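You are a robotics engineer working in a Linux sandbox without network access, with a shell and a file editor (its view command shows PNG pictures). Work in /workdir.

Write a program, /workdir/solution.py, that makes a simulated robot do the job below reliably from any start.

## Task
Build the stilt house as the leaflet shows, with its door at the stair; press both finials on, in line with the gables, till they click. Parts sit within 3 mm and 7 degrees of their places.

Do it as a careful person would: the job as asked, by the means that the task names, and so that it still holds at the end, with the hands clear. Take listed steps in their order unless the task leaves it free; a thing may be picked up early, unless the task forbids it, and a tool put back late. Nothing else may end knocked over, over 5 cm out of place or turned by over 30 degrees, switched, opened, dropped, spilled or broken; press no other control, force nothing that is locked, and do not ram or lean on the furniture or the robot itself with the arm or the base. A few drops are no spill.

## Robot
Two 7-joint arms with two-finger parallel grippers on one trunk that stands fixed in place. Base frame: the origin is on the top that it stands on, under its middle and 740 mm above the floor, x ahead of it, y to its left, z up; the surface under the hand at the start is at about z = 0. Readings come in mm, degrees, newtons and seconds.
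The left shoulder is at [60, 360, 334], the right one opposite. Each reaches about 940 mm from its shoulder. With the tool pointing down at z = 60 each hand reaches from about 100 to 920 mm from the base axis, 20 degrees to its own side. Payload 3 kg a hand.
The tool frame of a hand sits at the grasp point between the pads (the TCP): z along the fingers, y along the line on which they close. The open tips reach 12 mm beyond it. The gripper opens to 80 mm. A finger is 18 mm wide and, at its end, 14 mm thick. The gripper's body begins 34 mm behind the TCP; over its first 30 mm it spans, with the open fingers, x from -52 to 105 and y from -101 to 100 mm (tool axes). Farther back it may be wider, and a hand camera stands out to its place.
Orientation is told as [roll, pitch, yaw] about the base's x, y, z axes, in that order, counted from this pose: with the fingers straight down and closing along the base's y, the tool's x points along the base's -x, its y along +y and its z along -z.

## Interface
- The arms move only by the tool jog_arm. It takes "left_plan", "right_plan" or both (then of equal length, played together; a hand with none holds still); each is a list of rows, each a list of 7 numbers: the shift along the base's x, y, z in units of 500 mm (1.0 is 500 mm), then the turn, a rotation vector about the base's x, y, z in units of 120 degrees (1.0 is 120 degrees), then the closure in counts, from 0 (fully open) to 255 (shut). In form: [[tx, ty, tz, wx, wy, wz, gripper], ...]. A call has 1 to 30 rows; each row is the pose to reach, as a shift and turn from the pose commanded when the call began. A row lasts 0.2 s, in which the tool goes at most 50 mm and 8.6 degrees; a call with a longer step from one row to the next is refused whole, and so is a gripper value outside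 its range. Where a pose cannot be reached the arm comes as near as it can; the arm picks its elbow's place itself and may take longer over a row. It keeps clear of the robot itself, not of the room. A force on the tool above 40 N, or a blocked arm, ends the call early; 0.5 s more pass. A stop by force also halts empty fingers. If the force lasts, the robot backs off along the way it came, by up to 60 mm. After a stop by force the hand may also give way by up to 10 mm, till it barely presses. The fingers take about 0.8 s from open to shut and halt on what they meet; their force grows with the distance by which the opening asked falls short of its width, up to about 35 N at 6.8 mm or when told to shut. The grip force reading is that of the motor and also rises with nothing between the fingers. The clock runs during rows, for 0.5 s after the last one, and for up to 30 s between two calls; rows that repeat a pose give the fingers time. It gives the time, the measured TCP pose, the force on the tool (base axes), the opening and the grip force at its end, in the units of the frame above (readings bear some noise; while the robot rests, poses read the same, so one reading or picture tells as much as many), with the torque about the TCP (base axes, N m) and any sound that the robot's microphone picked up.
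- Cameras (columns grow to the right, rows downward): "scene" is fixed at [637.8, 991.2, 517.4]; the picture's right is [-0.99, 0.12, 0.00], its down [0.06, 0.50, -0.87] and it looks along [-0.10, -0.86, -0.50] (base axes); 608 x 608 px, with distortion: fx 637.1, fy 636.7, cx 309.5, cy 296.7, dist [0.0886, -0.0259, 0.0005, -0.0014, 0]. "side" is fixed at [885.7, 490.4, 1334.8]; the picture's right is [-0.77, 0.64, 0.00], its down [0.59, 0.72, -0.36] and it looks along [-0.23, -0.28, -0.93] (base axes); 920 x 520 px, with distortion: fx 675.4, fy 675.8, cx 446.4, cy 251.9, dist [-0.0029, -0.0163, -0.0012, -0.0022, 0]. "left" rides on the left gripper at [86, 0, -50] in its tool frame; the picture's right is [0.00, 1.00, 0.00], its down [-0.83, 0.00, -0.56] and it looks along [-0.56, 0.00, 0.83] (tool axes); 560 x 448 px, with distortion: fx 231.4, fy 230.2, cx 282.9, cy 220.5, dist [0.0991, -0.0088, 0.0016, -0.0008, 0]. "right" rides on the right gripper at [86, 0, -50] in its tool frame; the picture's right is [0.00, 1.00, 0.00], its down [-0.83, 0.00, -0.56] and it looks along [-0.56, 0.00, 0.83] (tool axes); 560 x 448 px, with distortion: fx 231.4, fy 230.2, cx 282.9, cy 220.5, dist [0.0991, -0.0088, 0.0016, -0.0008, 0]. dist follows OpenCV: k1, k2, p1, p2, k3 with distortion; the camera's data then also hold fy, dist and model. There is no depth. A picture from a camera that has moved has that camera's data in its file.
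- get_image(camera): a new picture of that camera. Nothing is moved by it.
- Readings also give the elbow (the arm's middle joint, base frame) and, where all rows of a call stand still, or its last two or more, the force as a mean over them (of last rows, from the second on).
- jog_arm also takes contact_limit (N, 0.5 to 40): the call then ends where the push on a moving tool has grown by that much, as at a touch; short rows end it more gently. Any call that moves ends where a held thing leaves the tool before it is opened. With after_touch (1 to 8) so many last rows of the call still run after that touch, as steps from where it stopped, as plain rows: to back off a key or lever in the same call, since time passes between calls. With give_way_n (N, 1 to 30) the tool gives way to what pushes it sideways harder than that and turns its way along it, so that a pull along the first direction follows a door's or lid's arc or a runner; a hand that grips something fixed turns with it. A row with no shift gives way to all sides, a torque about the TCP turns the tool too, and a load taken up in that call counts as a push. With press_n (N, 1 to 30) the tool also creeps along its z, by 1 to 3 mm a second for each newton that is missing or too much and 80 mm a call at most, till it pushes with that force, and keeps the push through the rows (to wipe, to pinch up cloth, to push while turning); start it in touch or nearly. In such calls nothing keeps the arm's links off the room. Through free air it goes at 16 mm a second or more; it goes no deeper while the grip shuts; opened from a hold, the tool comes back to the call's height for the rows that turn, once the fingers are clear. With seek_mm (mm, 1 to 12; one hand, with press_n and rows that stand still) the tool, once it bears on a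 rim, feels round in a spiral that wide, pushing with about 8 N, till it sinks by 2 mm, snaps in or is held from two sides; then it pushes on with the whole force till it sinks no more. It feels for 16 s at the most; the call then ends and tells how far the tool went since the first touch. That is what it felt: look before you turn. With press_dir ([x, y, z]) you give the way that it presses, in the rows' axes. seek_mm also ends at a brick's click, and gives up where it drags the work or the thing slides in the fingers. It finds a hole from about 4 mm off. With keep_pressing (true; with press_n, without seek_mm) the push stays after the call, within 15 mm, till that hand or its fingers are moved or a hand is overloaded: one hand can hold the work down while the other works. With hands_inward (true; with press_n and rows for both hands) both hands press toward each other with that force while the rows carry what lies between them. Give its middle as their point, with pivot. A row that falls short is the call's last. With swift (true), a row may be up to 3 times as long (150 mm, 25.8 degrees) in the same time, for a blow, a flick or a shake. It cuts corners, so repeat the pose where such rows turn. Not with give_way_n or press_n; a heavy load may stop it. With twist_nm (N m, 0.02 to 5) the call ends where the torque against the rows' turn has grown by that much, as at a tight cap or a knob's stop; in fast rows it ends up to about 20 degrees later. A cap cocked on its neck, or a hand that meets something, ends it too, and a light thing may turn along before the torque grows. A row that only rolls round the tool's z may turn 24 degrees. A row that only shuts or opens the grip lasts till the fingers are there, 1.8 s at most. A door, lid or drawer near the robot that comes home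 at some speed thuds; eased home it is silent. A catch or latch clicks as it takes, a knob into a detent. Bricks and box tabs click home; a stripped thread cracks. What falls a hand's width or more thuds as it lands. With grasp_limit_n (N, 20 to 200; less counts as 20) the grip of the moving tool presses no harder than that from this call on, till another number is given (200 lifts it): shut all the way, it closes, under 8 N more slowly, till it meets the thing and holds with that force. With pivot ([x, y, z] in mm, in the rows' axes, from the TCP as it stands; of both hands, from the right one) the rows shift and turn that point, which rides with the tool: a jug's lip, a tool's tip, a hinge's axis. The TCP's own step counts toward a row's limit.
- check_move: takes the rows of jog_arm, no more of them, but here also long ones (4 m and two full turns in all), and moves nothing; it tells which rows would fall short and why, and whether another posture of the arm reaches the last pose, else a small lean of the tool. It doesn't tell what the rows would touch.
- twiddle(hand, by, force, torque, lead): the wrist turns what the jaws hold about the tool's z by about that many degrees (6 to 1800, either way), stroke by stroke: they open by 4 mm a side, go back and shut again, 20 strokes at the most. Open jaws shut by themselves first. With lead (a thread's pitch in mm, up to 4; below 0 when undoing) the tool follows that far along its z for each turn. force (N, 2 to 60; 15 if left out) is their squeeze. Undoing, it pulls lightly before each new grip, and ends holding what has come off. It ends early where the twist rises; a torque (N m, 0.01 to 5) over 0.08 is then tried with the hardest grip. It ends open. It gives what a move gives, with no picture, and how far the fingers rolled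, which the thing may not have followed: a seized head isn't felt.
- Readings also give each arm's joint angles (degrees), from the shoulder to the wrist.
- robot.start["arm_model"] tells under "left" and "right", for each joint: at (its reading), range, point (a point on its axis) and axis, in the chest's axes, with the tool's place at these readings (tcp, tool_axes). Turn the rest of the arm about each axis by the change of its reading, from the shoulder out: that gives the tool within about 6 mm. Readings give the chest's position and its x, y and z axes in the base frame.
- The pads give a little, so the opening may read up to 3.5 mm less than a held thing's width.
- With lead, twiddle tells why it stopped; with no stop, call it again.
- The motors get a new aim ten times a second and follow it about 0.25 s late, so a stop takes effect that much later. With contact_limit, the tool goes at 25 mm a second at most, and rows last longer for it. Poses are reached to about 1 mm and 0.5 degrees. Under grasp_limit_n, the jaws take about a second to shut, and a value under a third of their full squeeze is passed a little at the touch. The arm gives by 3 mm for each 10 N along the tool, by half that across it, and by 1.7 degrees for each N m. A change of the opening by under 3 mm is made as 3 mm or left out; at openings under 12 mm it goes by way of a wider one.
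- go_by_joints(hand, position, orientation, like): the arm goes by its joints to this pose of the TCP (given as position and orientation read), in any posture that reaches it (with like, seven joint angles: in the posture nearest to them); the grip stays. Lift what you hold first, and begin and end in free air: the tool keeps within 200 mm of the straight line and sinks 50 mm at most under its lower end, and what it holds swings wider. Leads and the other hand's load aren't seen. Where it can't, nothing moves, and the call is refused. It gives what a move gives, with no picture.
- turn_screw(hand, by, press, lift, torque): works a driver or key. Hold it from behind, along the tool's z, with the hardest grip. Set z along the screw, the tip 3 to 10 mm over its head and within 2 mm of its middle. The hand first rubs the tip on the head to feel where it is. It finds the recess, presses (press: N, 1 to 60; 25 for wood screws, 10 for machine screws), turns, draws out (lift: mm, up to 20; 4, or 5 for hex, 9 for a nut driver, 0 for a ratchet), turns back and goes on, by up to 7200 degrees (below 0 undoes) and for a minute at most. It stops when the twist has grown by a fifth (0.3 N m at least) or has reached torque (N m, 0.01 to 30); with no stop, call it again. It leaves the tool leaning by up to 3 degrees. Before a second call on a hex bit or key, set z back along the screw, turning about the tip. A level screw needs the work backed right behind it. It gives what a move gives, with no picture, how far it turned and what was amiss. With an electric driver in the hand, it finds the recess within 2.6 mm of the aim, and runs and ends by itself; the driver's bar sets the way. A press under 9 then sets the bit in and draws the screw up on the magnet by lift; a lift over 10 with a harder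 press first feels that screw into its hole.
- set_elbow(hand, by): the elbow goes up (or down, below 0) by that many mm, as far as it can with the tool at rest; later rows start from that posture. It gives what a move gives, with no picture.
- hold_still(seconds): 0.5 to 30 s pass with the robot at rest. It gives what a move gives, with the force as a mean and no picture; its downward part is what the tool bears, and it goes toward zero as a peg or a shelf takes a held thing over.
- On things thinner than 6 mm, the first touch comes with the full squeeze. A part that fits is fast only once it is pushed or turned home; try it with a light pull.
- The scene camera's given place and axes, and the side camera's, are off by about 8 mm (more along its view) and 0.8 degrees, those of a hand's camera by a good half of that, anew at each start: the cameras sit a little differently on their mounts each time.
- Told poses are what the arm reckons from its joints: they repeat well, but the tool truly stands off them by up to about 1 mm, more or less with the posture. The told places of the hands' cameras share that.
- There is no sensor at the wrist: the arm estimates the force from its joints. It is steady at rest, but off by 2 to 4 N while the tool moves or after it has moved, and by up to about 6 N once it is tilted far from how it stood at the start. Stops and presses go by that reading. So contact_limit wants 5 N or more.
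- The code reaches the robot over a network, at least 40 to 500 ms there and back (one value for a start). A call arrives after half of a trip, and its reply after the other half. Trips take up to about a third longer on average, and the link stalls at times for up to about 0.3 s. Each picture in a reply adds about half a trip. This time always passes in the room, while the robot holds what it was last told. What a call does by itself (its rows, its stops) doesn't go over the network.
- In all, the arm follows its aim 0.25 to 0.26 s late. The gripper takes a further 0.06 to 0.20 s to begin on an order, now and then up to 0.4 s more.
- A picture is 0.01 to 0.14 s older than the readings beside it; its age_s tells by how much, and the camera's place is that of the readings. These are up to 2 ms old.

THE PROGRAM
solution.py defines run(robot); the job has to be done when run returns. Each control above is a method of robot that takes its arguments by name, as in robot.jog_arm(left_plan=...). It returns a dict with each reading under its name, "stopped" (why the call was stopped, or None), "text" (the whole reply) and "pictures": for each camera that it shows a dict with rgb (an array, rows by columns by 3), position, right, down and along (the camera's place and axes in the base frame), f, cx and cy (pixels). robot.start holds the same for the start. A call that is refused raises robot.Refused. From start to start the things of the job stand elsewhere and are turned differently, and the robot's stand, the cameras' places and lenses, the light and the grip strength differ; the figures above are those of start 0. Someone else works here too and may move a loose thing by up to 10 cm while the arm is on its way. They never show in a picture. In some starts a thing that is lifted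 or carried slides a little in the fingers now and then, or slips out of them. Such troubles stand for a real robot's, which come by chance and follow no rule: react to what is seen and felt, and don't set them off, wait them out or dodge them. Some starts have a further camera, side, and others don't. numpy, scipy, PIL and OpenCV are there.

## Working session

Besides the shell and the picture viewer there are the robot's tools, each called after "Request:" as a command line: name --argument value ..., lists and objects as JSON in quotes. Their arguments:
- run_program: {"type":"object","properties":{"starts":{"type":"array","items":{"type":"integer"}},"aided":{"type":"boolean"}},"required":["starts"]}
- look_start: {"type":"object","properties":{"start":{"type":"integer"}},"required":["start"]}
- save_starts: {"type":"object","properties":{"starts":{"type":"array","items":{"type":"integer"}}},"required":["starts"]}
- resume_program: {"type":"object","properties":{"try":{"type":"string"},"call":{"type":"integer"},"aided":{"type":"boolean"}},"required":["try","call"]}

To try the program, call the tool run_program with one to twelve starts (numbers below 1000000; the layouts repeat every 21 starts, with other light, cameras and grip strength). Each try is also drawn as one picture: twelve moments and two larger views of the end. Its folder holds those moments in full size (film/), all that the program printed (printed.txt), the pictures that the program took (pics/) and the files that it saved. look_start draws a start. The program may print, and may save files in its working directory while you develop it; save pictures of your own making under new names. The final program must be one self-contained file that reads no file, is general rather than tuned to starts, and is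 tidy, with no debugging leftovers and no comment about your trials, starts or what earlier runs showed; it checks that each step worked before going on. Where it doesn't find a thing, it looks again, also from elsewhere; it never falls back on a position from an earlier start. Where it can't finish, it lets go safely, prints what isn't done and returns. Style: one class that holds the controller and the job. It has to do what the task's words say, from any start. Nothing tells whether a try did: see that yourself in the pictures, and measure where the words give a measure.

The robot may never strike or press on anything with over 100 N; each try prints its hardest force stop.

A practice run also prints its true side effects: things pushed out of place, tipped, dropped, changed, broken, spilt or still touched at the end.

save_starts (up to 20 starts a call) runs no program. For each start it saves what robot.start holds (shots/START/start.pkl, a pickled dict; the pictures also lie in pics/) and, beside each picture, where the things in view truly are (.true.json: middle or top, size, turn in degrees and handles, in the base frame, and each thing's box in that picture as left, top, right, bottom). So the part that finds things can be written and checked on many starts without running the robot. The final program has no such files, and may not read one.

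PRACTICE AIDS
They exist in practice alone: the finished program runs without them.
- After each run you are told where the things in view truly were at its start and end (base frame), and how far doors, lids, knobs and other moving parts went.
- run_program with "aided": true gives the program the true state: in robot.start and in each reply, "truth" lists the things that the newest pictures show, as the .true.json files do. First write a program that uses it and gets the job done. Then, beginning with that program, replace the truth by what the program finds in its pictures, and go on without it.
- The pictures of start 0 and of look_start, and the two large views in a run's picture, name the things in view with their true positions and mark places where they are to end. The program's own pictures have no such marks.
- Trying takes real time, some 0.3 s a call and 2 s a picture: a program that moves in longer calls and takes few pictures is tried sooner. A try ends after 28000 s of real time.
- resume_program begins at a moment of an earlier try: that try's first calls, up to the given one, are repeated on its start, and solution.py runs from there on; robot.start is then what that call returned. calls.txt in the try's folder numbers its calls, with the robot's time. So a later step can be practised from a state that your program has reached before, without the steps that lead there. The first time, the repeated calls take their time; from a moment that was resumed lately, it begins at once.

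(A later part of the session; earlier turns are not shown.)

```bash
cd /workdir; cat runs/016_start1/printed.txt | grep -v TEXT | cut -c1-220; cat runs/016_start2/calls.txt | cut -c1-200
```

```text
board 0.51 [520  71   9]; leafle 0.40 [236 -10 133]; roof 0.86 [465 355  45]; floor 0.85 [645 276  18]; window 0.50 [ 559 -109   37]; door w 0.48 [ 614 -109   37]; gable 0.67 [ 504 -109   58]; gable 0.63 [ 449 -109   58]
eyes [ 1.4 -2.2  6.5] [ 0.1 -0.2 -0.4] [-1.9  1.1 -6.1] [ 0.   0.1 -0.1]
== stilt 0 @call 34 t=68
 plan right c0 lean 0/0 open 32/28
 [40] confirm m0.90 [ 0.5 -0.1  0.2] [ 0.  -0.  -0.6]
 gripped w12.0
 [48] load m0.60/0.56 [-0.7 -0.1 -0. ] [ 0.2 -0.4  0. ] base [-0.  0.  0.] [-0.  0. -0.] vis [151, 83]
 [51] load m0.38/0.38 [ 1.6  0.1 -0.3] [0.2 1.3 0. ] base [ 0. -0.  0.] [ 0. -0. -0.] vis [151, 81]
   [53] jog_arm stopped=stopped in row 7 (right hand): the force on the tool changed by as much as was asked; the commanded pose now lies on the row's line, as far along as t
 lower 11.2 F [0.5 0.2 1.2] off [-0.4  0.6 11.2]
 [56] load m0.35/0.34 [-0.2  0.   0.2] [ 0.1  0.3 -0.1] base [-0. -0.  0.] [-0.  0. -0.] vis [131, 79]
   [58] jog_arm stopped=stopped in row 6 (right hand): the force on the tool changed by as much as was asked; the commanded pose now lies on the row's line, as far along as t
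 lower 11.0 F [ 0.  -0.4 -1.4] off [-0.1  0.3 11. ]
   [60] jog_arm stopped=stopped in row 5 (right hand): the force on the tool changed by as much as was asked; the commanded pose now lies on the row's line, as far along as t
 lower 12.0 F [-1.3 -1.5 -0.7] off [ 0.6  0.4 12. ]
   [62] jog_arm stopped=stopped in row 5 (right hand): the force on the tool changed by as much as was asked; the commanded pose now lies on the row's line, as far along as t
 lower 10.9 F [-1.2  1.5 -1.3] off [-0.6 -0.4 10.9]
   [64] jog_arm stopped=stopped in row 6 (right hand): the force on the tool changed by as much as was asked; the commanded pose now lies on the row's line, as far along as t
 lower 11.0 F [-0.3 -0.8  0. ] off [ 0.8 -0.3 11. ]
 lower 0.0 F [-1.6 -1.   3.4] off [ 0.2 -0.1  0. ]
 [70] seat False m0.26 [-0.1  0.1 -0.2] [-0.1  0.1 -0. ]
== stilt 1 @call 70 t=121
 plan right c0 lean 0/0 open 32/28
 [75] confirm m0.87 [0.2 0.1 0.2] [ 0.  -0.  -0.1]
 gripped w12.0
 [83] load m0.50/0.52 [-1.   0.2  0.2] [ 0.  -0.8  0. ] base [ 0.  -0.  -0.1] [ 0.1  0.  -0. ] vis [150, 83]
 [86] load m0.40/0.35 [ 0.5 -0.1 -0.2] [0.1 0.6 0.6] base [ 0.  -0.  -0.1] [ 0. -0. -0.] vis [146, 82]
 lower 0.1 F [-1.7 -0.9  1.4] off [0.4 0.3 0.1]
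 [92] seat False m0.26 [-0.1  0.1 -0. ] [-0.1  0.3  0.4]
== stilt 2 @call 92 t=154
 plan right c0 lean 0/0 open 32/28
 [97] confirm m0.83 [0.4 0.3 0.2] [ 0.  -0.  -0.2]
 gripped w12.0
 [105] load m0.64/0.57 [-0.   0.1  0.1] [0.1 0.2 0.1] base [ 0.  0. -0.] [-0.1 -0.   0. ] vis [151, 84]
 [108] load m0.34/0.30 [ 0.2  0.2 -0.1] [-0.1  0.2 -0. ] base [ 0.  0. -0.] [-0.  0.  0.] vis [129, 82]
 lower -0.0 F [-1.1 -2.3  0.6] off [ 0.2 -0.2 -0. ]
 [114] seat False m0.26 [-0.3 -0.  -0.1] [0.2 0.6 0.2]
== stilt 3 @call 114 t=188
 plan right c0 lean 0/0 open 32/28
 [118] confirm m0.88 [0.2 0.9 0.1] [-0.   0.   0.9]
 gripped w12.0
 [125] load m0.60/0.56 [ 0.1  0.  -0.4] [-0.  -0.6 -0.3] base [-0.   0.  -0.1] [0. 0. 0.] vis [148, 82]
 [128] load m0.46/0.43 [0.3 0.  0. ] [-0.   0.3  0.2] base [ 0. -0. -0.] [ 0.  0. -0.] vis [131, 81]
 lower 0.4 F [-1.1 -0.9  1.3] off [0.6 0.4 0.4]
 [134] seat False m0.19 [-0.2  0.   0.2] [-0.3  0.2 -0.3]
== floor 4 @call 134 t=216
 plan left c0 lean 0/0 open 26/22
 [143] confirm m0.82 [-0.9 -0.3  0.1] [-0.  0. -0.]
 gripped w5.9
 [152] load m0.41/0.51 [0.3 0.3 0.1] [-0.1  0.2  0.1] base [-0.2 -0.   0. ] [-0.  -0.1 -0. ] vis [378, 362]
 [155] load m0.85/0.77 [-0.1  1.1 -0. ] [-0.  -0.2 -0.1] base [-0. -0.  0.] [-0. -0.  0.] vis [373, 340]
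 lower 0.2 F [-1.   0.9  1.5] off [0.3 0.5 0.2]
 [161] seat True m0.76 [0.4 0.2 0. ] [0.1 0.1 0.1]
== window wall 5 @call 161 t=258
 plan right c14 lean 10/10 open 25/21
 [165] confirm m0.47 [ 0.2 -0.4  0.3] [ 0.   0.  -0.1]
 gripped w5.0
 [172] load m0.81/0.80 [0.  0.1 0.4] [ 0.   0.  -0.1] base [-0.  -0.1  0. ] [ 0. -0. -0.] vis [115, 432]
 [175] load m0.77/0.78 [-0.1  0.1  0.1] [ 0.1 -0.  -0.3] base [ 0. -0.  0.] [-0.  0. -0.] vis [115, 422]
 lower -0.3 F [0.2 0.1 1. ] off [ 0.4 -0.1 -0.1]
 [181] seat True m0.77 [ 0.1 -0.3  0.5] [ 0.  0. -0.]
== door wall 6 @call 181 t=283
 plan right c14 lean 0/0 open 25/21
 [186] confirm m0.40 [ 0.  -0.3  0.2] [0.  0.  0.1]
 gripped w5.0
 [195] load m0.88/0.84 [-0.9  0.2  0.2] [ 0.2 -0.2 -0. ] base [ 0.1 -0.1  0.2] [ 0.  -0.  -0.1] vis [123, 457]
 [198] load m0.72/0.67 [-0.2 -0.5  0. ] [ 0.4 -0.1  0.3] base [ 0. -0.  0.] [ 0. -0. -0.] vis [148, 434]
 lower -0.2 F [-0.3  1.5  1. ] off [ 0.6  0.1 -0.1]
 [204] seat True m0.65 [ 0.4 -0.3  0. ] [ 0.2 -0.2  0.2]
== gable 7 @call 204 t=317
 plan left c0 lean 0/0 open 25/21
 [208] confirm m0.43 [-1.   0.4  0.1] [ 0.   0.  -0.1]
 gripped w5.0
 [216] load m0.60/0.65 [-0.6  0.1  0.1] [ 0.2 -0.5 -0.4] base [-0.1 -0.1  0.1] [-0. -0. -0.] vis [104, 265]
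 [219] load m0.71/0.78 [0.  0.1 0.1] [-0.   0.1 -0.1] base [ 0.1 -0.1 -0. ] [-0. -0. -0.] vis [104, 209]
 lower -0.0 F [ 0.2 -0.2  2.7] off [ 0.6 -0.3 -0. ]
 [225] seat True m0.67 [-0.  -0.1 -0.6] [0.  0.6 0.1]
== gable 8 @call 225 t=350
 plan right c0 lean 0/0 open 25/21
 [229] confirm m0.43 [0.1 0.2 0.2] [-0.  -0.   0.1]
 gripped w5.0
 [236] load m0.78/0.74 [ 0.3  0.3 -0. ] [-0.1  0.1 -0.3] base [ 0.1 -0.1 -0.2] [-0.1  0.   0.2] vis [105, 283]
 [239] load m0.76/0.71 [-0.1 -0.2 -0.2] [ 0.  -0.1  0. ] base [0.  0.1 0. ] [-0.  0. -0.] vis [105, 214]
 lower -0.1 F [-0.9  1.   2.3] off [-0.2  0.2 -0.1]
 [245] seat True m0.59 [ 0.  -0.2  0.2] [-0.1  0.1  0.3]
== jar 9 @call 245 t=378
 plan left c5 lean 20/20 open 49/45
 [251] confirm m0.64 [-0.2  0.6  0.1] [-0. -0.  0.]
 gripped w27.4
 [259] load m0.30/0.33 [ 0.   0.9 -0.4] [-0.3 -1.4  0.2] base [-0.3 -0.2  0.1] [ 0.   0.1 -0.2] vis [136, 63]
 [262] load m0.26/0.25 [ 0.3 -0.2  0.2] [ 0.5  1.1 -0.2] base [ 0.   0.1 -0. ] [-0.  -0.   0.1] vis [136, 91]
 lower 0.3 F [-0.5  0.4  0.6] off [-0.1  0.4  0.3]
 [268] seat True m0.55 [ 0.4  0.3 -0. ] [ 0.1 -0.3  0. ]
== stair 10 @call 268 t=413
 plan left c10 lean 20/20 open 52/48
 [277] confirm m0.67 [0.3 0.1 0.2] [-0.  -0.  -0.2]
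 gripped w31.6
 [287] load m0.45/0.41 [ 0.   0.7 -0. ] [0.1 0.  0.1] base [ 0.4  0.  -0.2] [-0.   0.  -0.3] vis [227, 119]
 [290] load m0.49/0.44 [0.1 0.3 0.4] [-0.2  0.1 -0.1] base [0.  0.4 0. ] [-0.   0.   0.1] vis [147, 88]
 lower 0.3 F [0.6 1.6 2.2] off [-0.3  0.1  0.4]
 [296] seat True m0.61 [-0.1  0.2  0.5] [ 0.3 -0.1 -0.2]
== roof 11 @call 296 t=458
 plan left c0 lean 0/0 open 36/32
 [303] confirm m0.91 [-0.7 -0.3  0.4] [ 0.  -0.1 -0.1]
 gripped w15.7
 [311] load m0.78/0.75 [-0.1  0.7 -0. ] [ 0.  -0.1  0.1] base [ 0.1 -0.  -0. ] [ 0.  -0.   0.1] vis [422, 270]
 [314] load m0.70/0.66 [0.1 0.1 0.1] [-0.1  0.   0. ] base [-0.   0.2 -0.1] [ 0. -0. -0.] vis [422, 314]
 lower -0.2 F [0.3 0.6 0.3] off [-0.  -0.3 -0.2]
 [320] seat True m0.80 [ 0.5 -0.1  0.1] [0.1 0.1 0.1]
== finial 12 @call 320 t=500
 plan left c12 lean 40/50 open 36/32
 [326] confirm m0.85 [-0.3 -0.6  0.1] [0.  0.  0.4]
 gripped w15.4
 [338] load m0.80/0.74 [-0.4  0.7  1. ] [ 0.3 -0.5 -0.1] base [-0.   0.1 -0.1] [-0.   0.1  0. ] vis [160, 76]
 [341] load m0.68/0.66 [ 0.4  0.  -0.3] [-0.   0.3  0.1] base [ 0.   0.1 -0. ] [0. 0. 0.] vis [161, 79]
 lower -0.9 F [ 2.1  0.1 -1.1] off [-0.2 -0.1 -0.9]
 [347] seat True m0.48 [-0.   0.1 -0.3] [1.2 0.1 2.7]
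 plan left c0 lean 1/0 open 24/20
 [356] seat True m0.63 [-0.  -0.1 -0.9] [-1.3  0.3 -2.4]
 gripped w3.6
 press {'press_n': 8} F [-1.   0.2  7.9] [ 1.2 -0.2 -0.8] 3.6 False
 press {'press_n': 12} F [ 0.6  1.  12.4] [ 0.3 -0.5 -0.2] 3.6 False
 press {'press_n': 16} F [ 0.6  1.  16.1] [ 0.1  0.5 -0.2] 3.6 False
   [364] jog_arm stopped=None heard: snap
 press {'press_n': 20} F [-1.2  0.7 19.9] [ 0.4 -0.2 -1.1] 3.6 False
 press {'press_n': 25} F [-1.8  1.7 24.7] [ 0.3 -0.9 -1.2] 3.9 False
 press {'press_n': 30} F [-1.7  2.6 29.6] [ 0.6  0.  -0.4] 3.9 False
 [370] seat True m0.59 [ 0.2 -1.4  0.2] [-0.   0.2 -0. ]
== finial 13 @call 370 t=585
 plan left c13 lean 40/50 open 36/32
 [376] confirm m0.82 [0.4 0.4 0.2] [-0.  -0.  -0.2]
 gripped w15.4
 [384] load m0.62/0.62 [-0.8  0.1  0.8] [ 0.  -0.3 -0.4] base [ 0.  -0.5 -0.1] [ 0.1 -0.1 -0.2] vis [161, 77]
 [387] load m0.68/0.60 [ 0.2 -0.  -0.2] [0.1 0.2 0.1] base [-0.1 -0.6  0.1] [ 0.  -0.1 -0.2] vis [162, 79]
 lower -1.1 F [-2.5  0.   0.3] off [ 0.4  0.1 -1.1]
 [393] seat True m0.43 [ 0.5 -0.  -0.3] [ 0.2 -1.9  1.8]
 plan left c0 lean 2/0 open 24/20
 [403] seat True m0.56 [-0.3 -0.  -0.4] [-0.2  1.5 -1.2]
 gripped w3.6
 press {'press_n': 8} F [-0.7  0.4  8.1] [ 0.4 -0.9 -0.7] 3.6 False
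 press {'press_n': 12} F [-0.8  0.3 11.7] [-0.1 -0.2 -0.4] 3.6 False
   [410] jog_arm stopped=None heard: snap
 press {'press_n': 16} F [-1.7  0.1 14.9] [ 0.7 -0.4 -1.1] 3.6 False
 press {'press_n': 20} F [-2.8 -1.1 18.9] [ 0.1 -0.8 -0.2] 3.6 False
 press {'press_n': 25} F [-2.5 -1.  24.9] [-0.1 -0.3 -0.1] 3.6 False
 press {'press_n': 30} F [-3.4  0.7 29.9] [ 0.9 -0.4 -2.1] 3.6 False
 [417] seat True m0.63 [ 0.8  0.9 -0.1] [-0.3  0.4 -0.9]
END clock 682 cpu 80 real 936 calls 421
1 1.7 s jog_arm
2 1.8 s get_image
3 4.8 s jog_arm
4 4.8 s get_image
5 7.5 s jog_arm
6 7.5 s get_image
7 9.5 s jog_arm
8 9.6 s get_image
9 12.2 s jog_arm
10 12.2 s get_image
11 14.0 s jog_arm
12 14.1 s get_image
13 15.9 s go_by_joints
14 19.1 s jog_arm
15 19.1 s get_image
16 20.7 s go_by_joints
17 23.0 s jog_arm
18 23.1 s get_image
```

View /workdir/runs/016_start1/film.png

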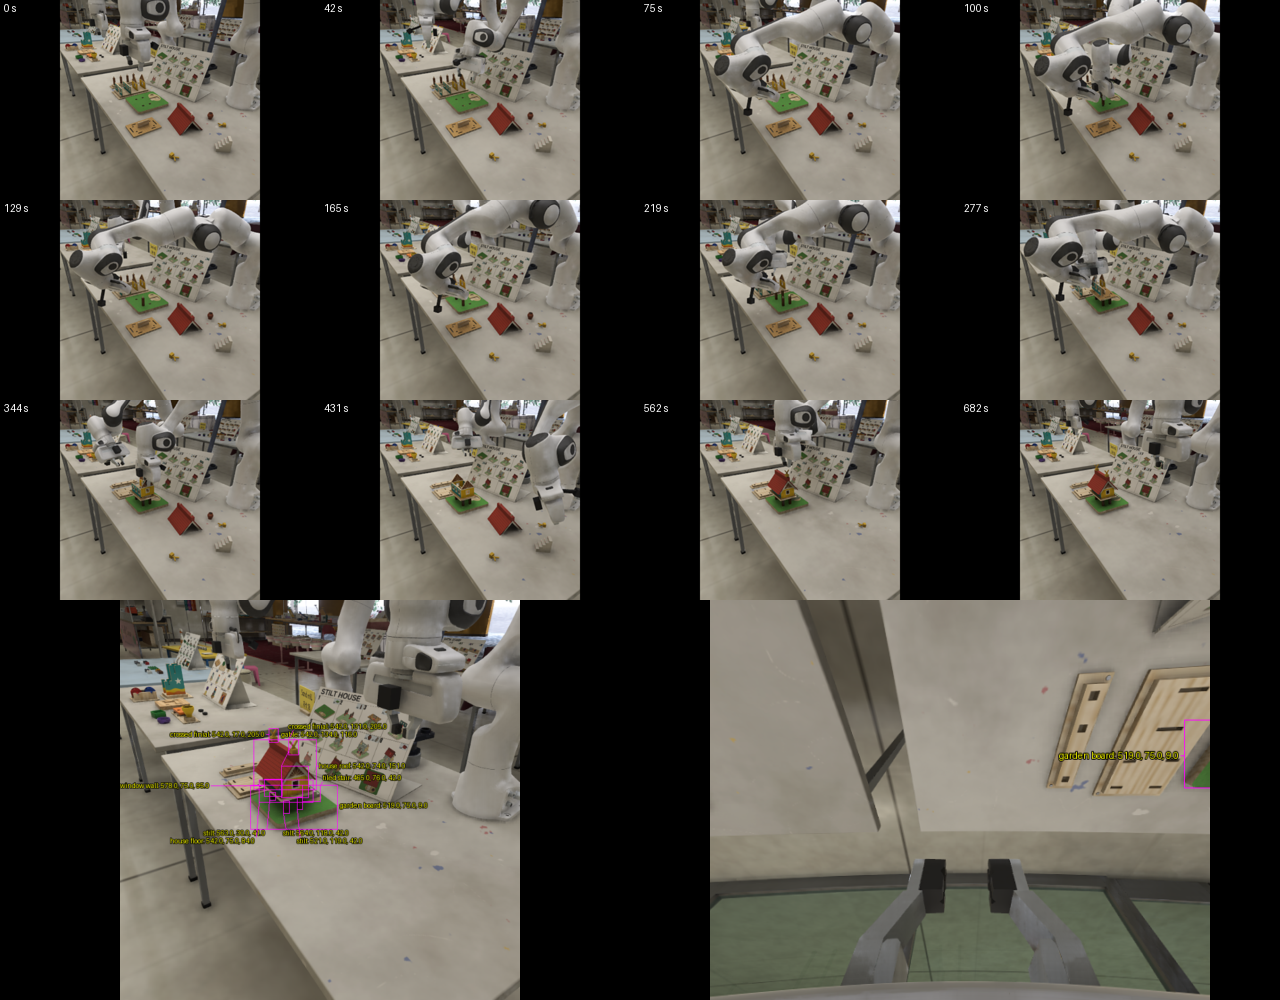

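View /workdir/runs/016_start0/film.png

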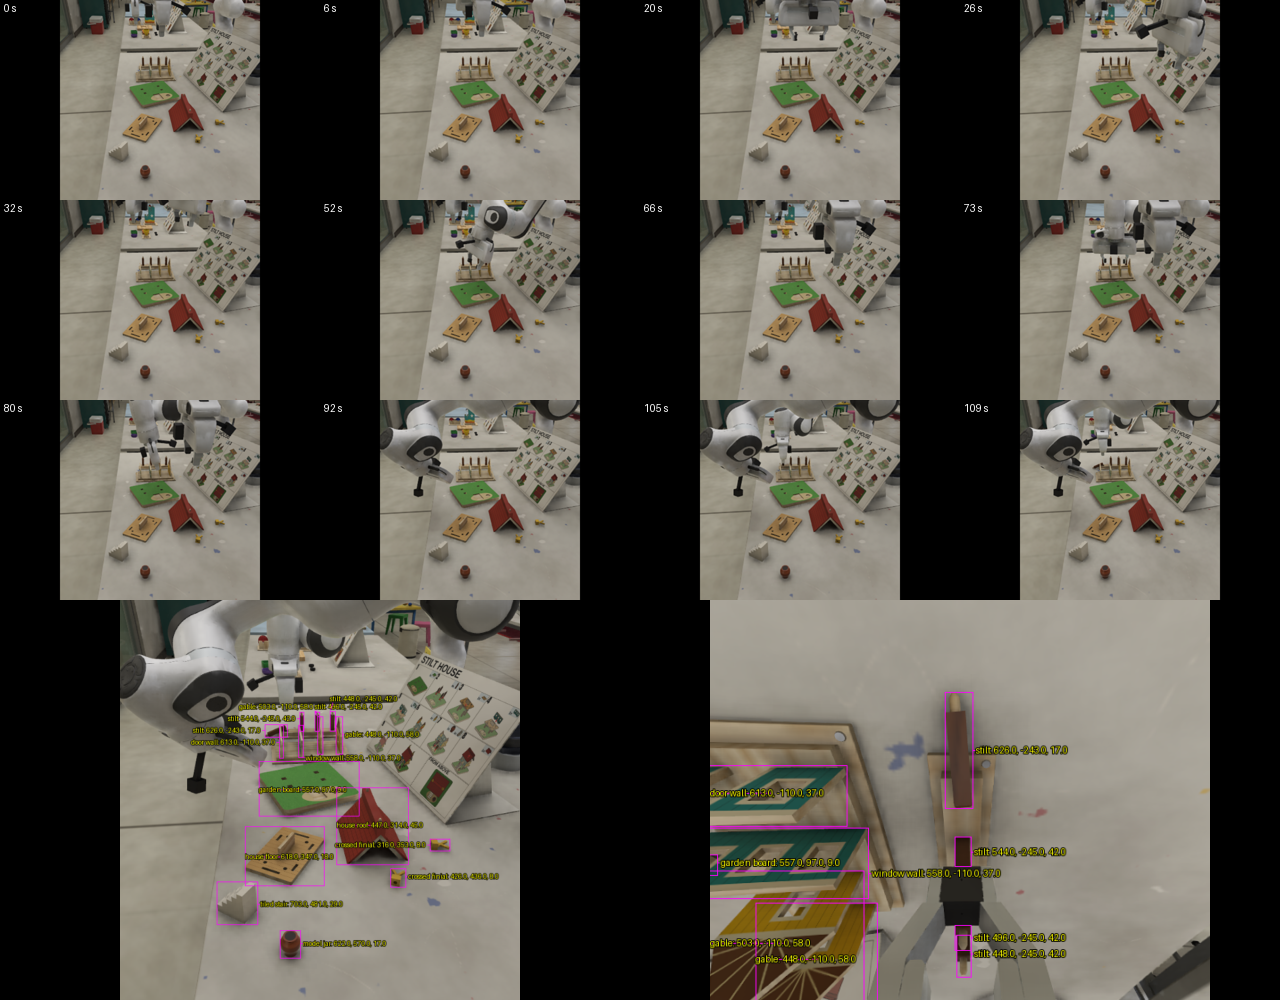

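```bash
cd /workdir; cat dev/off.py dev/mos.py; cat /tmp/t4.py; ls runs/016_start2/pics | head -30
```

```text
"""offline harness"""
import sys,glob,pickle,time,numpy as np,cv2
sys.path.insert(0,'/workdir/dev')
from mos import mosaic
from types import SimpleNamespace as NS
from numpy.linalg import inv,norm
np.set_printoptions(precision=2,suppress=True,linewidth=200)
def build():
    src=''.join(open(f).read() for f in sorted(glob.glob('/workdir/src/p*.py')))
    open('/tmp/sol_off.py','w').write(src)
    g={'__name__':'sol'}; exec(compile(src,'/tmp/sol_off.py','exec'),g); return g['StiltHouseBuilder']
B=build()
KIND={'garden board':'board','house floor':'floor','tiled stair':'stair','model jar':'jar','house roof':'roof','crossed finial':'finial'}
def true_thing(b,t):
    k=KIND.get(t['name'],t['name']); c=np.array(t['centre'],float); T=b.spun(t['yaw'])
    if k=='finial': T=T@b.pose(turn=(0,90,0))
    if k=='leaflet': T=T@b.spun(-90)
    sh=b.shapes[k]; T[:3,3]=c-T[:3,:3]@sh.middle
    if k in('board','floor','stair','jar','roof','leaflet'): T[2,3]=0
    return b.make_thing(k,T)
def setarms(b,l):
    for h,a in b.arms.items():
        for k,v in l['arms'][h].items(): setattr(a,k,v)
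        a.tool=b.moved(a.told,a.bias)
def survey(f):
    d=pickle.load(open(f,'rb')); b=B(NS(start=d['start'])); V=[]; th={}
    for l in d['log']:
        setarms(b,l); v=b.make_view(b.arms[l['hand']],l['pic']); v.tag=l['tag']; V.append(v)
        for t in l['truth']: th[(t['name'],tuple(t['centre']))]=t
    return b,V,[true_thing(b,t) for t in th.values()],list(th.values())
SURV=sorted(glob.glob('/workdir/runs/00[78]*/survey.pkl'))
def draw(b,v,things,scale=1,crop=None,size=300,pad=15,dots=True):
    P=[b.visible_edges(v,t,list(things)+b.without(b.things,things))[1] for t in things]; uv=np.vstack(P+[np.zeros((0,2))])
    if crop is not None and len(crop):
        q=np.vstack([b.project(v,b.carry(inv(b.camera(v))@t.pose,t.shape.corners)) for t in crop]).clip(0,560)
        c=(q.min(0)+q.max(0))/2; s=size/((q.max(0)-q.min(0)).max()+2*pad); M=np.array([[s,0,size/2-s*c[0]],[0,s,size/2-s*c[1]]]); sz=(size,size)
    else: M=np.array([[scale,0,0],[0,scale,0.]]); sz=(int(560*scale),int(448*scale))
    im=cv2.warpAffine(v.image,M,sz,flags=cv2.INTER_CUBIC).clip(0,255); im=(255*(im/255)**0.8).astype(np.uint8)
    if dots:
        for u in uv@M[:,:2].T+M[:,2]:
            x,y=int(round(u[0])),int(round(u[1]))
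            if 0<=x<sz[0] and 0<=y<sz[1]: im[y:y+1+(M[0,0]>2),x:x+1+(M[0,0]>2)]=(0,0,255)
    return im
def cal_survey(f):
    b,V,T,raw=survey(f); e=pickle.load(open('/workdir/dev/eyes.pkl','rb'))[f]
    for h,a in b.arms.items(): a.eye=e[h]
    return b,V,T
def ortho(b,v,T,xr,yr,s=2,grid=20):
    xs=np.arange(xr[0],xr[1],1/s); ys=np.arange(yr[1],yr[0],-1/s); X,Y=np.meshgrid(xs,ys)
    uv=b.project(v,b.carry(inv(b.camera(v))@T,np.stack([X,Y,0*X],-1))).astype(np.float32)
    im=cv2.remap(v.image,uv,None,cv2.INTER_CUBIC).clip(0,255).astype(np.uint8)
    if grid:
        for x in range(int(np.ceil(xr[0]/grid)*grid),xr[1],grid):
            for y in range(int(np.ceil(yr[0]/grid)*grid),yr[1],grid):
                cv2.circle(im,(int((x-xr[0])*s),int((yr[1]-y)*s)),1 if (x%100 or y%100) else 3,(0,0,255) if x and y else (255,0,255),-1)
    return im
def err(b,t,T):
    sym={'stilt':4,'floor':2,'roof':2,'gable':2,'window wall':2,'door wall':2,'finial':2,'jar':36}.get(t.kind,1); best=None
    for o in T:
        if o.kind==t.kind:
            for k in range(sym):
                s,r=b.difference(o.pose@b.spun(360*k/sym),t.pose); s=b.middle(t)-b.middle(o); e=(norm(s)+norm(r),s,r)
                if best is None or e[0]<best[0]: best=e
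    return best[1],best[2]
import sys,glob,pickle,numpy as np,cv2
def mosaic(ims,out,cols=3,scale=1.0,labels=None):
    ims=[cv2.resize(i,None,fx=scale,fy=scale,interpolation=cv2.INTER_CUBIC if scale>1 else cv2.INTER_AREA) if scale!=1 else i.copy() for i in ims]
    h=max(i.shape[0] for i in ims); w=max(i.shape[1] for i in ims)
    rows=(len(ims)+cols-1)//cols
    W=np.zeros((h*rows,w*cols,3),np.uint8)
    for k,i in enumerate(ims):
        i=np.ascontiguousarray(i)
        if labels is not None: cv2.putText(i,str(labels[k]),(4,16),0,0.55,(255,0,255),2)
        W[h*(k//cols):h*(k//cols)+i.shape[0],w*(k%cols):w*(k%cols)+i.shape[1]]=i
    cv2.imwrite(out,W[...,::-1])
def load(f):
    r=pickle.load(open(f,'rb')); return list(r['pictures'].values())[0]
if __name__=='__main__':
    fs=sorted(glob.glob(sys.argv[1]+'/snap_*.pkl'))
    idx=[int(a) for a in sys.argv[3:]]
    mosaic([load(fs[i-1])['rgb'] for i in idx],sys.argv[2],labels=idx)
import sys; sys.path.insert(0,'/workdir/dev')
from off import *
I=np.eye(4)
for f in [SURV[int(a)] for a in sys.argv[1:]]:
    b,V,T=cal_survey(f); out=[]; t00=time.time()
    R={'stilt':b.raised(I,6),'gable':b.raised(I,16),'window wall':b.raised(I,16),'door wall':b.raised(I,16),'finial':b.pose((0,0,8),(0,90,0))}
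    for kind,n,vs in(('board',1,range(6)),('leaflet',1,range(6)),('roof',1,range(2,6)),('floor',1,range(2,6)),('door wall',1,(0,1,3)),('window wall',1,(0,1,3)),('gable',2,(0,1,3)),('stilt',4,(0,1,3)),('jar',1,range(2,6)),('finial',2,range(2,6)),('stair',1,range(2,6))):
        for k in range(n+1):
            t0=time.time(); t,m=b.find(kind,[V[i] for i in vs],np.array([R.get(kind,I)]))
            if k==n: out.append(f'(x {m:.2f});'); break
            if t is None: out.append(f'{kind} NONE'); continue
            s,r=err(b,t,T); b.things.append(t); out.append(f'{kind} {m:.2f} e{norm(s):.1f}/{norm(r):.0f}'+(' BAD' if norm(s)>4 or norm(r)>8 else ''))
    print(f[-20:-11],round(time.time()-t00),' '.join(out),flush=True)
000_left.json
000_left.png
000_right.json
000_right.png
000_scene.json
000_scene.png
000_side.json
000_side.png
002_right.json
002_right.png
004_right.json
004_right.png
007_right.json
007_right.png
009_left.json
009_left.png
011_left.json
011_left.png
014_left.json
014_left.png
018_left.json
018_left.png
021_left.json
021_left.png
```

```bash
cd /workdir/dev; cat > /tmp/a1.py <<'E'
import sys; sys.path.insert(0,'/workdir/dev')
from rp import *
run,R,SN=records('016_start2')
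sn=[s for s in SN]; print([ (s[1],s[2]['call']) for s in sn])
b=from_state(pickle.load(open(glob.glob(run+'/cp_*')[0],'rb')),START(R))
print([b.difference(np.eye(4),a.eye) for a in b.arms.values()])
V=views_between(b,R,1,18)
mosaic([draw(b,v,b.things,scale=0.75) for v in V.values()],'/workdir/v/a.png',cols=3,labels=list(V))
E
python /tmp/a1.py
```

```text
[('pre calibrate', 18), ('tell_walls_apart', 18), ('tell_walls_apart', 18), ('tell_walls_apart', 18), ('tell_walls_apart', 18)]
[(array([ 1.93, -7.8 , -8.15]), array([-1.23, -0.24,  0.12])), (array([ 7.99, -2.18, -1.83]), array([ 0.11, -0.38,  0.44]))]
```

View /workdir/v/a.png

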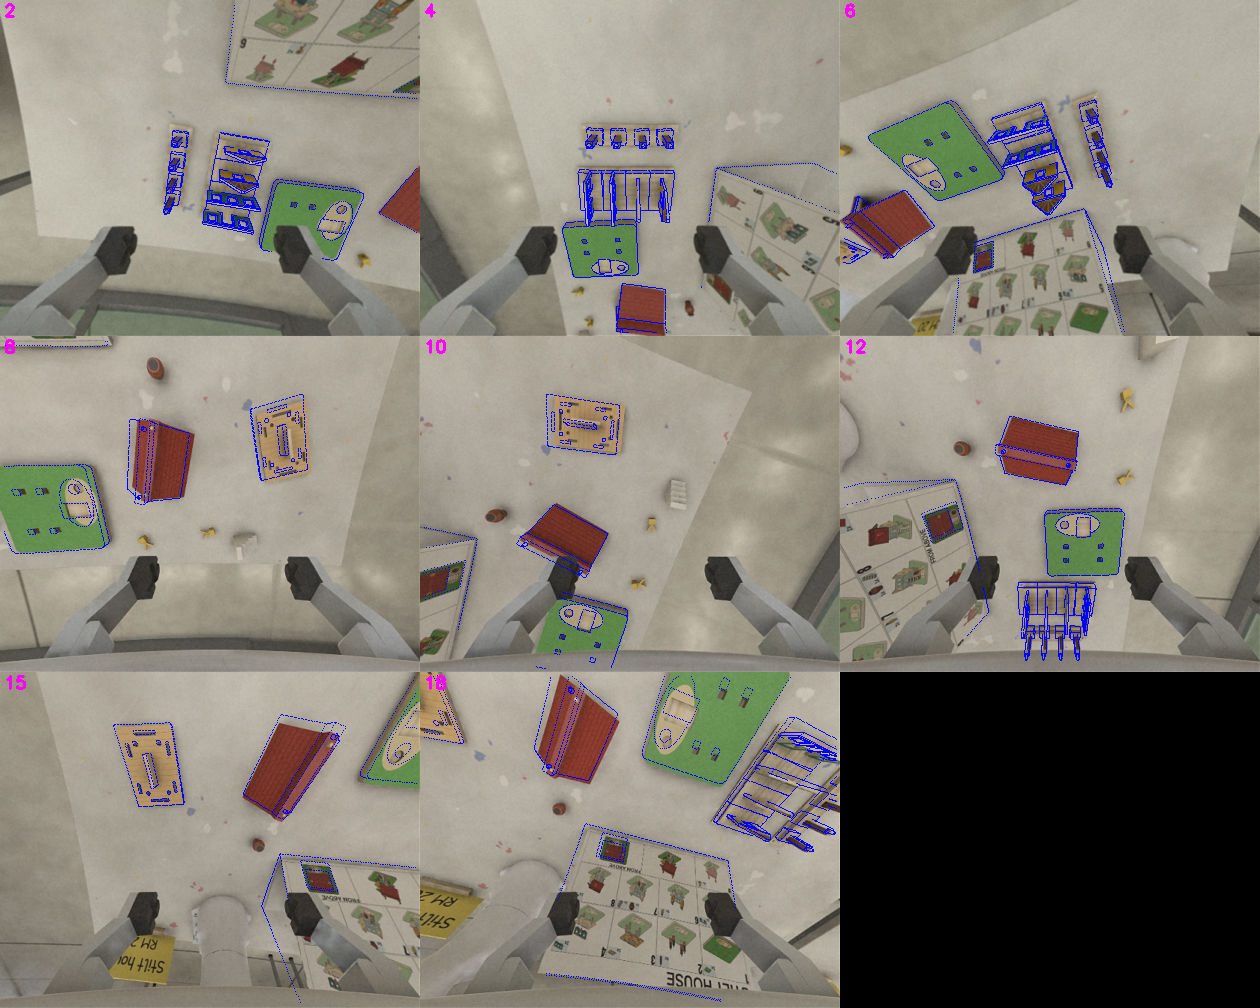

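```bash
cd /workdir/dev; cat > /tmp/e1.py <<'E'
import sys; sys.path.insert(0,'/workdir/dev')
from ed import *
sub('p90','''    def tell_walls_apart''','''    def calibrate_roughly(self, views):
        """Turns each view so that it shows the board in its place, and calibrates from that."""
        pose, aligned = self.board.pose, []
        for view in views:
            merit = self.search_about(self.board, [view], pose, self.spread(10, (0, 0, 2)),
                                      self.spread(5, 1))
            if merit > 0.45:
                camera = self.camera(view)
                view.offset = inv(camera) @ pose @ inv(self.board.pose) @ camera
                aligned.append(view)
            self.board.pose = pose
        self.calibrate(aligned, [self.board], (2, 3, 2, 2))

    def tell_walls_apart''')
sub('p90','self.calibrate(views, [self.board], (10, 7, 5, 3, 2, 2))','self.calibrate_roughly(views)')
E
python /tmp/e1.py
cat > /tmp/a2.py <<'E'
import sys; sys.path.insert(0,'/workdir/dev')
from rp import *
for name in sys.argv[1:]:
  run,R,SN=records(name); n=[s for s in SN if s[1]=='pre calibrate'][0][2]['call']
  for trial in range(4):
    b=B(NS(start=START(R))); rng=np.random.default_rng(trial)
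    V=list(views_between(b,R,1,n).values()); E={}
    for h,a in b.arms.items(): E[h]=b.pose(rng.normal(size=3)*5*(trial>0),rng.normal(size=3)*0.5*(trial>0))
    for v in V: v.told=v.told@E[v.arm.name]
    t0=time.time(); b.board,m=b.find('board',V,b.first_rests('board'),tries=2500); b.things=[b.board]; t1=time.time()
    ms=[]; sa=b.search_about
    def s2(*a): ms.append(sa(*a)); return ms[-1]
    b.search_about=s2
    b.calibrate_roughly(V)
    print(name,trial,f'm {m:.2f} -> {b.merit(b.board,V):.2f}',np.round(ms,1),b.board.pose[:2,3].round(1),*[np.r_[b.difference(np.eye(4),E[h]@a.eye)].round(1) for h,a in b.arms.items()],f'{t1-t0:.0f}s {time.time()-t1:.0f}s',flush=True)
E
export OMP_NUM_THREADS=1; (python /tmp/a2.py 016_start2 016_start0 & python /tmp/a2.py 016_start1 016_start4; wait) | sort
```

```text
016_start0 0 m 0.41 -> 0.84 [0.9 0.8 0.9 0.8 0.9 1.  0.8 0.9] [557.2  96.2] [ 1.4  0.5  5.8 -0.4  0.1 -0.6] [ 1.3 -0.5 -0.3 -0.2 -0.1  0.4] 2s 1s
016_start0 1 m 0.37 -> 0.84 [0.8 0.8 0.8 0.8 0.8 1.  0.8 0.9] [557.3  96.2] [ 1.4  0.6  5.7 -0.4  0.1 -0.6] [ 1.3 -0.3 -0.5 -0.2 -0.1  0.4] 2s 1s
016_start0 2 m 0.33 -> 0.84 [0.8 0.8 0.9 0.9 0.8 0.9 0.8 0.9] [557.3  96.3] [ 1.3  0.7  5.4 -0.3  0.1 -0.6] [ 1.2 -0.4 -0.9 -0.2 -0.1  0.4] 2s 1s
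016_start0 3 m 0.20 -> 0.84 [0.7 0.7 0.8 0.8 0.8 1.  0.8 0.9] [557.3  96.5] [ 1.3  0.5  6.1 -0.3  0.1 -0.6] [ 1.2 -0.8 -0.3 -0.2 -0.1  0.4] 2s 1s
016_start1 0 m 0.51 -> 0.83 [0.9 0.9 0.9 0.9 0.6 0.9 0.8 1. ] [520.   75.1] [ 1.7 -2.5  6.1  0.  -0.2 -0.4] [-1.7  1.  -6.2 -0.   0.1 -0.1] 2s 1s
016_start1 1 m 0.28 -> 0.83 [0.9 0.9 0.8 0.8 0.6 0.8 0.7 0.9] [520.   75.3] [ 1.6 -2.3  6.2  0.  -0.2 -0.4] [-1.8  0.8 -6.3 -0.   0.1 -0.1] 2s 1s
016_start1 2 m 0.21 -> 0.83 [0.8 0.8 0.8 0.8 0.6 0.8 0.5 0.9] [520.   75.4] [ 1.6 -2.   5.6  0.1 -0.2 -0.4] [-1.9  1.  -6.9 -0.   0.1 -0.1] 3s 1s
016_start1 3 m 0.25 -> 0.83 [0.8 0.8 0.8 0.8 0.6 0.8 0.8 1. ] [520.   75.4] [ 1.6 -2.5  6.5  0.  -0.2 -0.4] [-1.9  0.5 -6.  -0.   0.1 -0.1] 3s 1s
016_start2 0 m 0.25 -> 0.82 [0.7 0.9 0.8 0.8 0.6 0.8 0.7 0.9] [595.4  83.4] [ -6.3  -1.6 -16.4  -0.    0.2  -0.1] [ 4.5 -1.8 -4.1  0.2  0.2 -0.1] 2s 1s
016_start2 1 m 0.24 -> 0.82 [0.7 0.9 0.8 0.8 0.6 0.8 0.6 0.9] [595.5  83.3] [ -6.1  -1.5 -16.9  -0.    0.2  -0.1] [ 4.4 -1.5 -4.5  0.2  0.2 -0.1] 2s 1s
016_start2 2 m 0.23 -> 0.82 [0.7 0.8 0.9 0.8 0.6 0.8 0.7 0.9] [595.4  83.4] [ -6.2  -1.5 -16.9  -0.    0.2  -0.1] [ 4.3 -1.5 -4.6  0.2  0.2 -0.1] 2s 1s
016_start2 3 m 0.20 -> 0.82 [0.7 0.8 0.9 0.8 0.6 0.8 0.6 0.9] [595.5  83.3] [ -6.1  -1.9 -16.1  -0.    0.2  -0.1] [ 4.4 -1.7 -3.8  0.2  0.2 -0.1] 3s 1s
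016_start4 0 m 0.42 -> 0.82 [0.8 0.9 0.9 0.9 0.8 0.9 0.6 1. ] [576.4 109.8] [-1.   2.6  3.7  0.5 -0.1  0. ] [ 2.4  0.5 -2.5 -0.4 -0.1 -0.1] 3s 1s
016_start4 1 m 0.28 -> 0.82 [0.7 0.9 0.8 0.8 0.8 0.9 0.6 0.9] [576.4 109.7] [-0.9  2.9  3.   0.5 -0.1  0. ] [ 2.6  0.9 -3.1 -0.4 -0.1 -0. ] 2s 1s
016_start4 2 m 0.30 -> 0.82 [0.8 0.9 0.8 0.8 0.8 0.8 0.5 0.9] [576.5 109.7] [-0.7  3.1  2.8  0.5 -0.1  0.1] [ 2.6  1.1 -3.3 -0.4 -0.1 -0. ] 2s 1s
016_start4 3 m 0.17 -> 0.82 [0.6 0.8 0.8 0.8 0.8 0.9 0.6 0.9] [576.4 109.9] [-1.   2.5  3.8  0.5 -0.1  0. ] [ 2.5  0.5 -2.4 -0.4 -0.1 -0.1] 2s 1s
```

```bash
cd /workdir/dev; cat > /tmp/a3.py <<'E'
import sys; sys.path.insert(0,'/workdir/dev')
from rp import *
from collections import defaultdict
D=defaultdict(list)
for name in sys.argv[1:]:
  run,R,SN=records(name)
  for sn in SN:
    if sn[1] not in('check_seat','measure_load','_load','search_about'): continue
    b,V,T=snap(R,sn); t=T[0]
    if sn[1]=='search_about':
        if t.kind=='board' or len(V)>1: continue
    for k,v in enumerate(V):
        skin,col=t.shape.skin[:300],t.shape.colours[:300]
        pts=b.carry(t.pose,skin[:,:3]); px=b.project(v,b.carry(inv(b.camera(v)),pts)); o=(inv(t.pose)@b.camera(v))[:3,3]
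        ins=b.in_picture(v,px)&(b.sight(v,pts,[t]+b.without(b.things,[t]))>1)&(b.facing(skin[:,:3],skin[:,3:],o)>0.3)
        x,y=np.round(px[ins]).astype(int).T
        hsv=cv2.cvtColor(v.image/v.arm.white,cv2.COLOR_RGB2HSV); h=hsv[y,x]; h[:,0]=(h[:,0]+60)%360-60; h[:,2]/=np.percentile(hsv[...,2],80)
        D[t.kind,sn[1][:6],k,name].append(h)
for k in sorted(D):
    h=np.vstack(D[k])
    if len(h): print(k,len(h),*[np.percentile(h[:,i],[10,50,90]).round(2 if i else 0) for i in range(3)])
E
python /tmp/a3.py 016_start1 016_start4 | grep -E "stilt|jar|stair|finial|gable"
```

```text
('finial', '_load', 0, '016_start1') 228 [38. 42. 45.] [0.56 0.77 0.82] [0.27 0.4  0.59]
('finial', '_load', 0, '016_start4') 97 [38. 42. 44.] [0.49 0.62 0.73] [0.45 0.76 0.94]
('finial', '_load', 1, '016_start1') 376 [41. 43. 45.] [0.42 0.63 0.72] [0.48 0.69 0.86]
('finial', '_load', 1, '016_start4') 188 [40. 42. 43.] [0.47 0.71 0.78] [0.42 0.61 0.7 ]
('finial', 'check_', 0, '016_start1') 432 [39. 42. 43.] [0.55 0.7  0.77] [0.54 0.68 0.77]
('finial', 'check_', 0, '016_start4') 206 [33. 41. 43.] [0.28 0.62 0.72] [0.55 0.67 0.84]
('finial', 'check_', 1, '016_start1') 588 [39. 43. 48.] [0.39 0.63 0.73] [0.56 0.68 0.8 ]
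('finial', 'check_', 1, '016_start4') 278 [39. 42. 43.] [0.49 0.69 0.75] [0.54 0.64 0.78]
('finial', 'search', 0, '016_start1') 491 [40. 42. 44.] [0.05 0.62 0.69] [0.5  0.7  0.83]
('finial', 'search', 0, '016_start4') 496 [28. 41. 44.] [0.03 0.54 0.87] [0.4  0.68 1.05]
('gable', '_load', 1, '016_start1') 472 [43. 44. 46.] [0.68 0.86 0.93] [0.38 0.67 0.81]
('gable', '_load', 1, '016_start4') 524 [42. 44. 45.] [0.65 0.84 0.89] [0.58 0.78 0.82]
('gable', 'check_', 1, '016_start1') 105 [42. 44. 47.] [0.48 0.85 0.92] [0.33 0.51 0.69]
('gable', 'check_', 1, '016_start4') 185 [41. 44. 45.] [0.62 0.85 0.9 ] [0.43 0.78 0.82]
('jar', '_load', 0, '016_start1') 176 [15. 19. 26.] [0.51 0.67 0.83] [0.25 0.37 0.49]
('jar', '_load', 0, '016_start4') 86 [13. 17. 21.] [0.57 0.65 0.75] [0.23 0.45 0.55]
('jar', '_load', 1, '016_start1') 168 [15. 24. 35.] [0.29 0.61 0.8 ] [0.21 0.3  0.39]
('jar', '_load', 1, '016_start4') 116 [12. 19. 28.] [0.35 0.57 0.71] [0.29 0.39 0.5 ]
('jar', 'check_', 0, '016_start1') 69 [16. 20. 27.] [0.63 0.73 0.82] [0.22 0.39 0.52]
('jar', 'check_', 0, '016_start4') 54 [16. 20. 27.] [0.47 0.61 0.67] [0.39 0.48 0.57]
('jar', 'check_', 1, '016_start1') 100 [15. 25. 33.] [0.38 0.58 0.72] [0.23 0.33 0.48]
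('jar', 'check_', 1, '016_start4') 85 [12. 21. 30.] [0.46 0.64 0.76] [0.29 0.41 0.53]
('jar', 'search', 0, '016_start1') 325 [14. 17. 20.] [0.31 0.59 0.69] [0.23 0.34 0.42]
('jar', 'search', 0, '016_start4') 211 [ 5. 15. 26.] [0.02 0.51 0.61] [0.39 0.48 0.62]
('stair', '_load', 0, '016_start1') 89 [32. 38. 43.] [0.04 0.19 0.33] [0.53 0.67 0.81]
('stair', '_load', 0, '016_start4') 72 [-8. 36. 89.] [0.01 0.03 0.07] [0.43 0.55 0.99]
('stair', '_load', 1, '016_start1') 147 [30. 43. 62.] [0.04 0.12 0.15] [0.36 0.52 0.76]
('stair', 'check_', 0, '016_start1') 31 [ -7.  46. 275.] [0.   0.01 0.05] [0.72 0.79 0.81]
('stair', 'check_', 0, '016_start4') 46 [16. 31. 44.] [0.02 0.03 0.05] [0.68 0.78 0.82]
('stair', 'check_', 1, '016_start1') 103 [-9. 51. 76.] [0.01 0.08 0.16] [0.41 0.61 0.79]
('stair', 'search', 0, '016_start1') 160 [29. 38. 47.] [0.04 0.07 0.09] [0.58 0.74 0.84]
('stair', 'search', 0, '016_start4') 84 [  1.  34. 193.] [0.01 0.03 0.04] [0.59 0.66 0.99]
('stilt', '_load', 0, '016_start1') 671 [26. 30. 39.] [0.48 0.6  0.68] [0.24 0.33 0.41]
('stilt', '_load', 0, '016_start4') 858 [24. 28. 36.] [0.53 0.64 0.7 ] [0.2  0.3  0.36]
('stilt', '_load', 1, '016_start1') 936 [24. 30. 41.] [0.52 0.64 0.71] [0.18 0.24 0.32]
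('stilt', '_load', 1, '016_start4') 973 [26. 32. 53.] [0.41 0.57 0.69] [0.18 0.26 0.38]
('stilt', 'check_', 0, '016_start1') 247 [30. 35. 59.] [0.48 0.68 0.74] [0.21 0.3  0.36]
('stilt', 'check_', 0, '016_start4') 292 [28. 33. 57.] [0.52 0.66 0.74] [0.21 0.29 0.35]
('stilt', 'check_', 1, '016_start1') 477 [28. 33. 60.] [0.53 0.65 0.76] [0.15 0.23 0.31]
('stilt', 'check_', 1, '016_start4') 419 [29. 35. 67.] [0.45 0.59 0.72] [0.19 0.27 0.4 ]
('stilt', 'search', 0, '016_start1') 865 [21. 24. 33.] [0.26 0.54 0.6 ] [0.31 0.37 0.65]
('stilt', 'search', 0, '016_start4') 936 [22. 24. 34.] [0.24 0.56 0.61] [0.25 0.34 0.66]
```

```bash
cd /workdir/dev; cat > /tmp/a4.py <<'E'
import sys; sys.path.insert(0,'/workdir/dev')
from rp import *
run,R,SN=records(sys.argv[1]); ims=[];L=[]
for sn in SN:
    if sn[1]=='_load' and sn[2]['call'] in map(int,sys.argv[2:]):
        b,V,T=snap(R,sn)
        for v in V:
            c=b.changed(T[0],pose=b.raised(T[0].pose,-12))
            for d in(0,1): ims.append(draw(b,v,T+[b.board],crop=[c,T[0]],size=320,pad=8,dots=d)); L.append(sn[2]['call'])
mosaic(ims,'/workdir/v/a.png',cols=4,labels=L)
E
python /tmp/a4.py 016_start1 48 51 56
```

```text
(no output)
```

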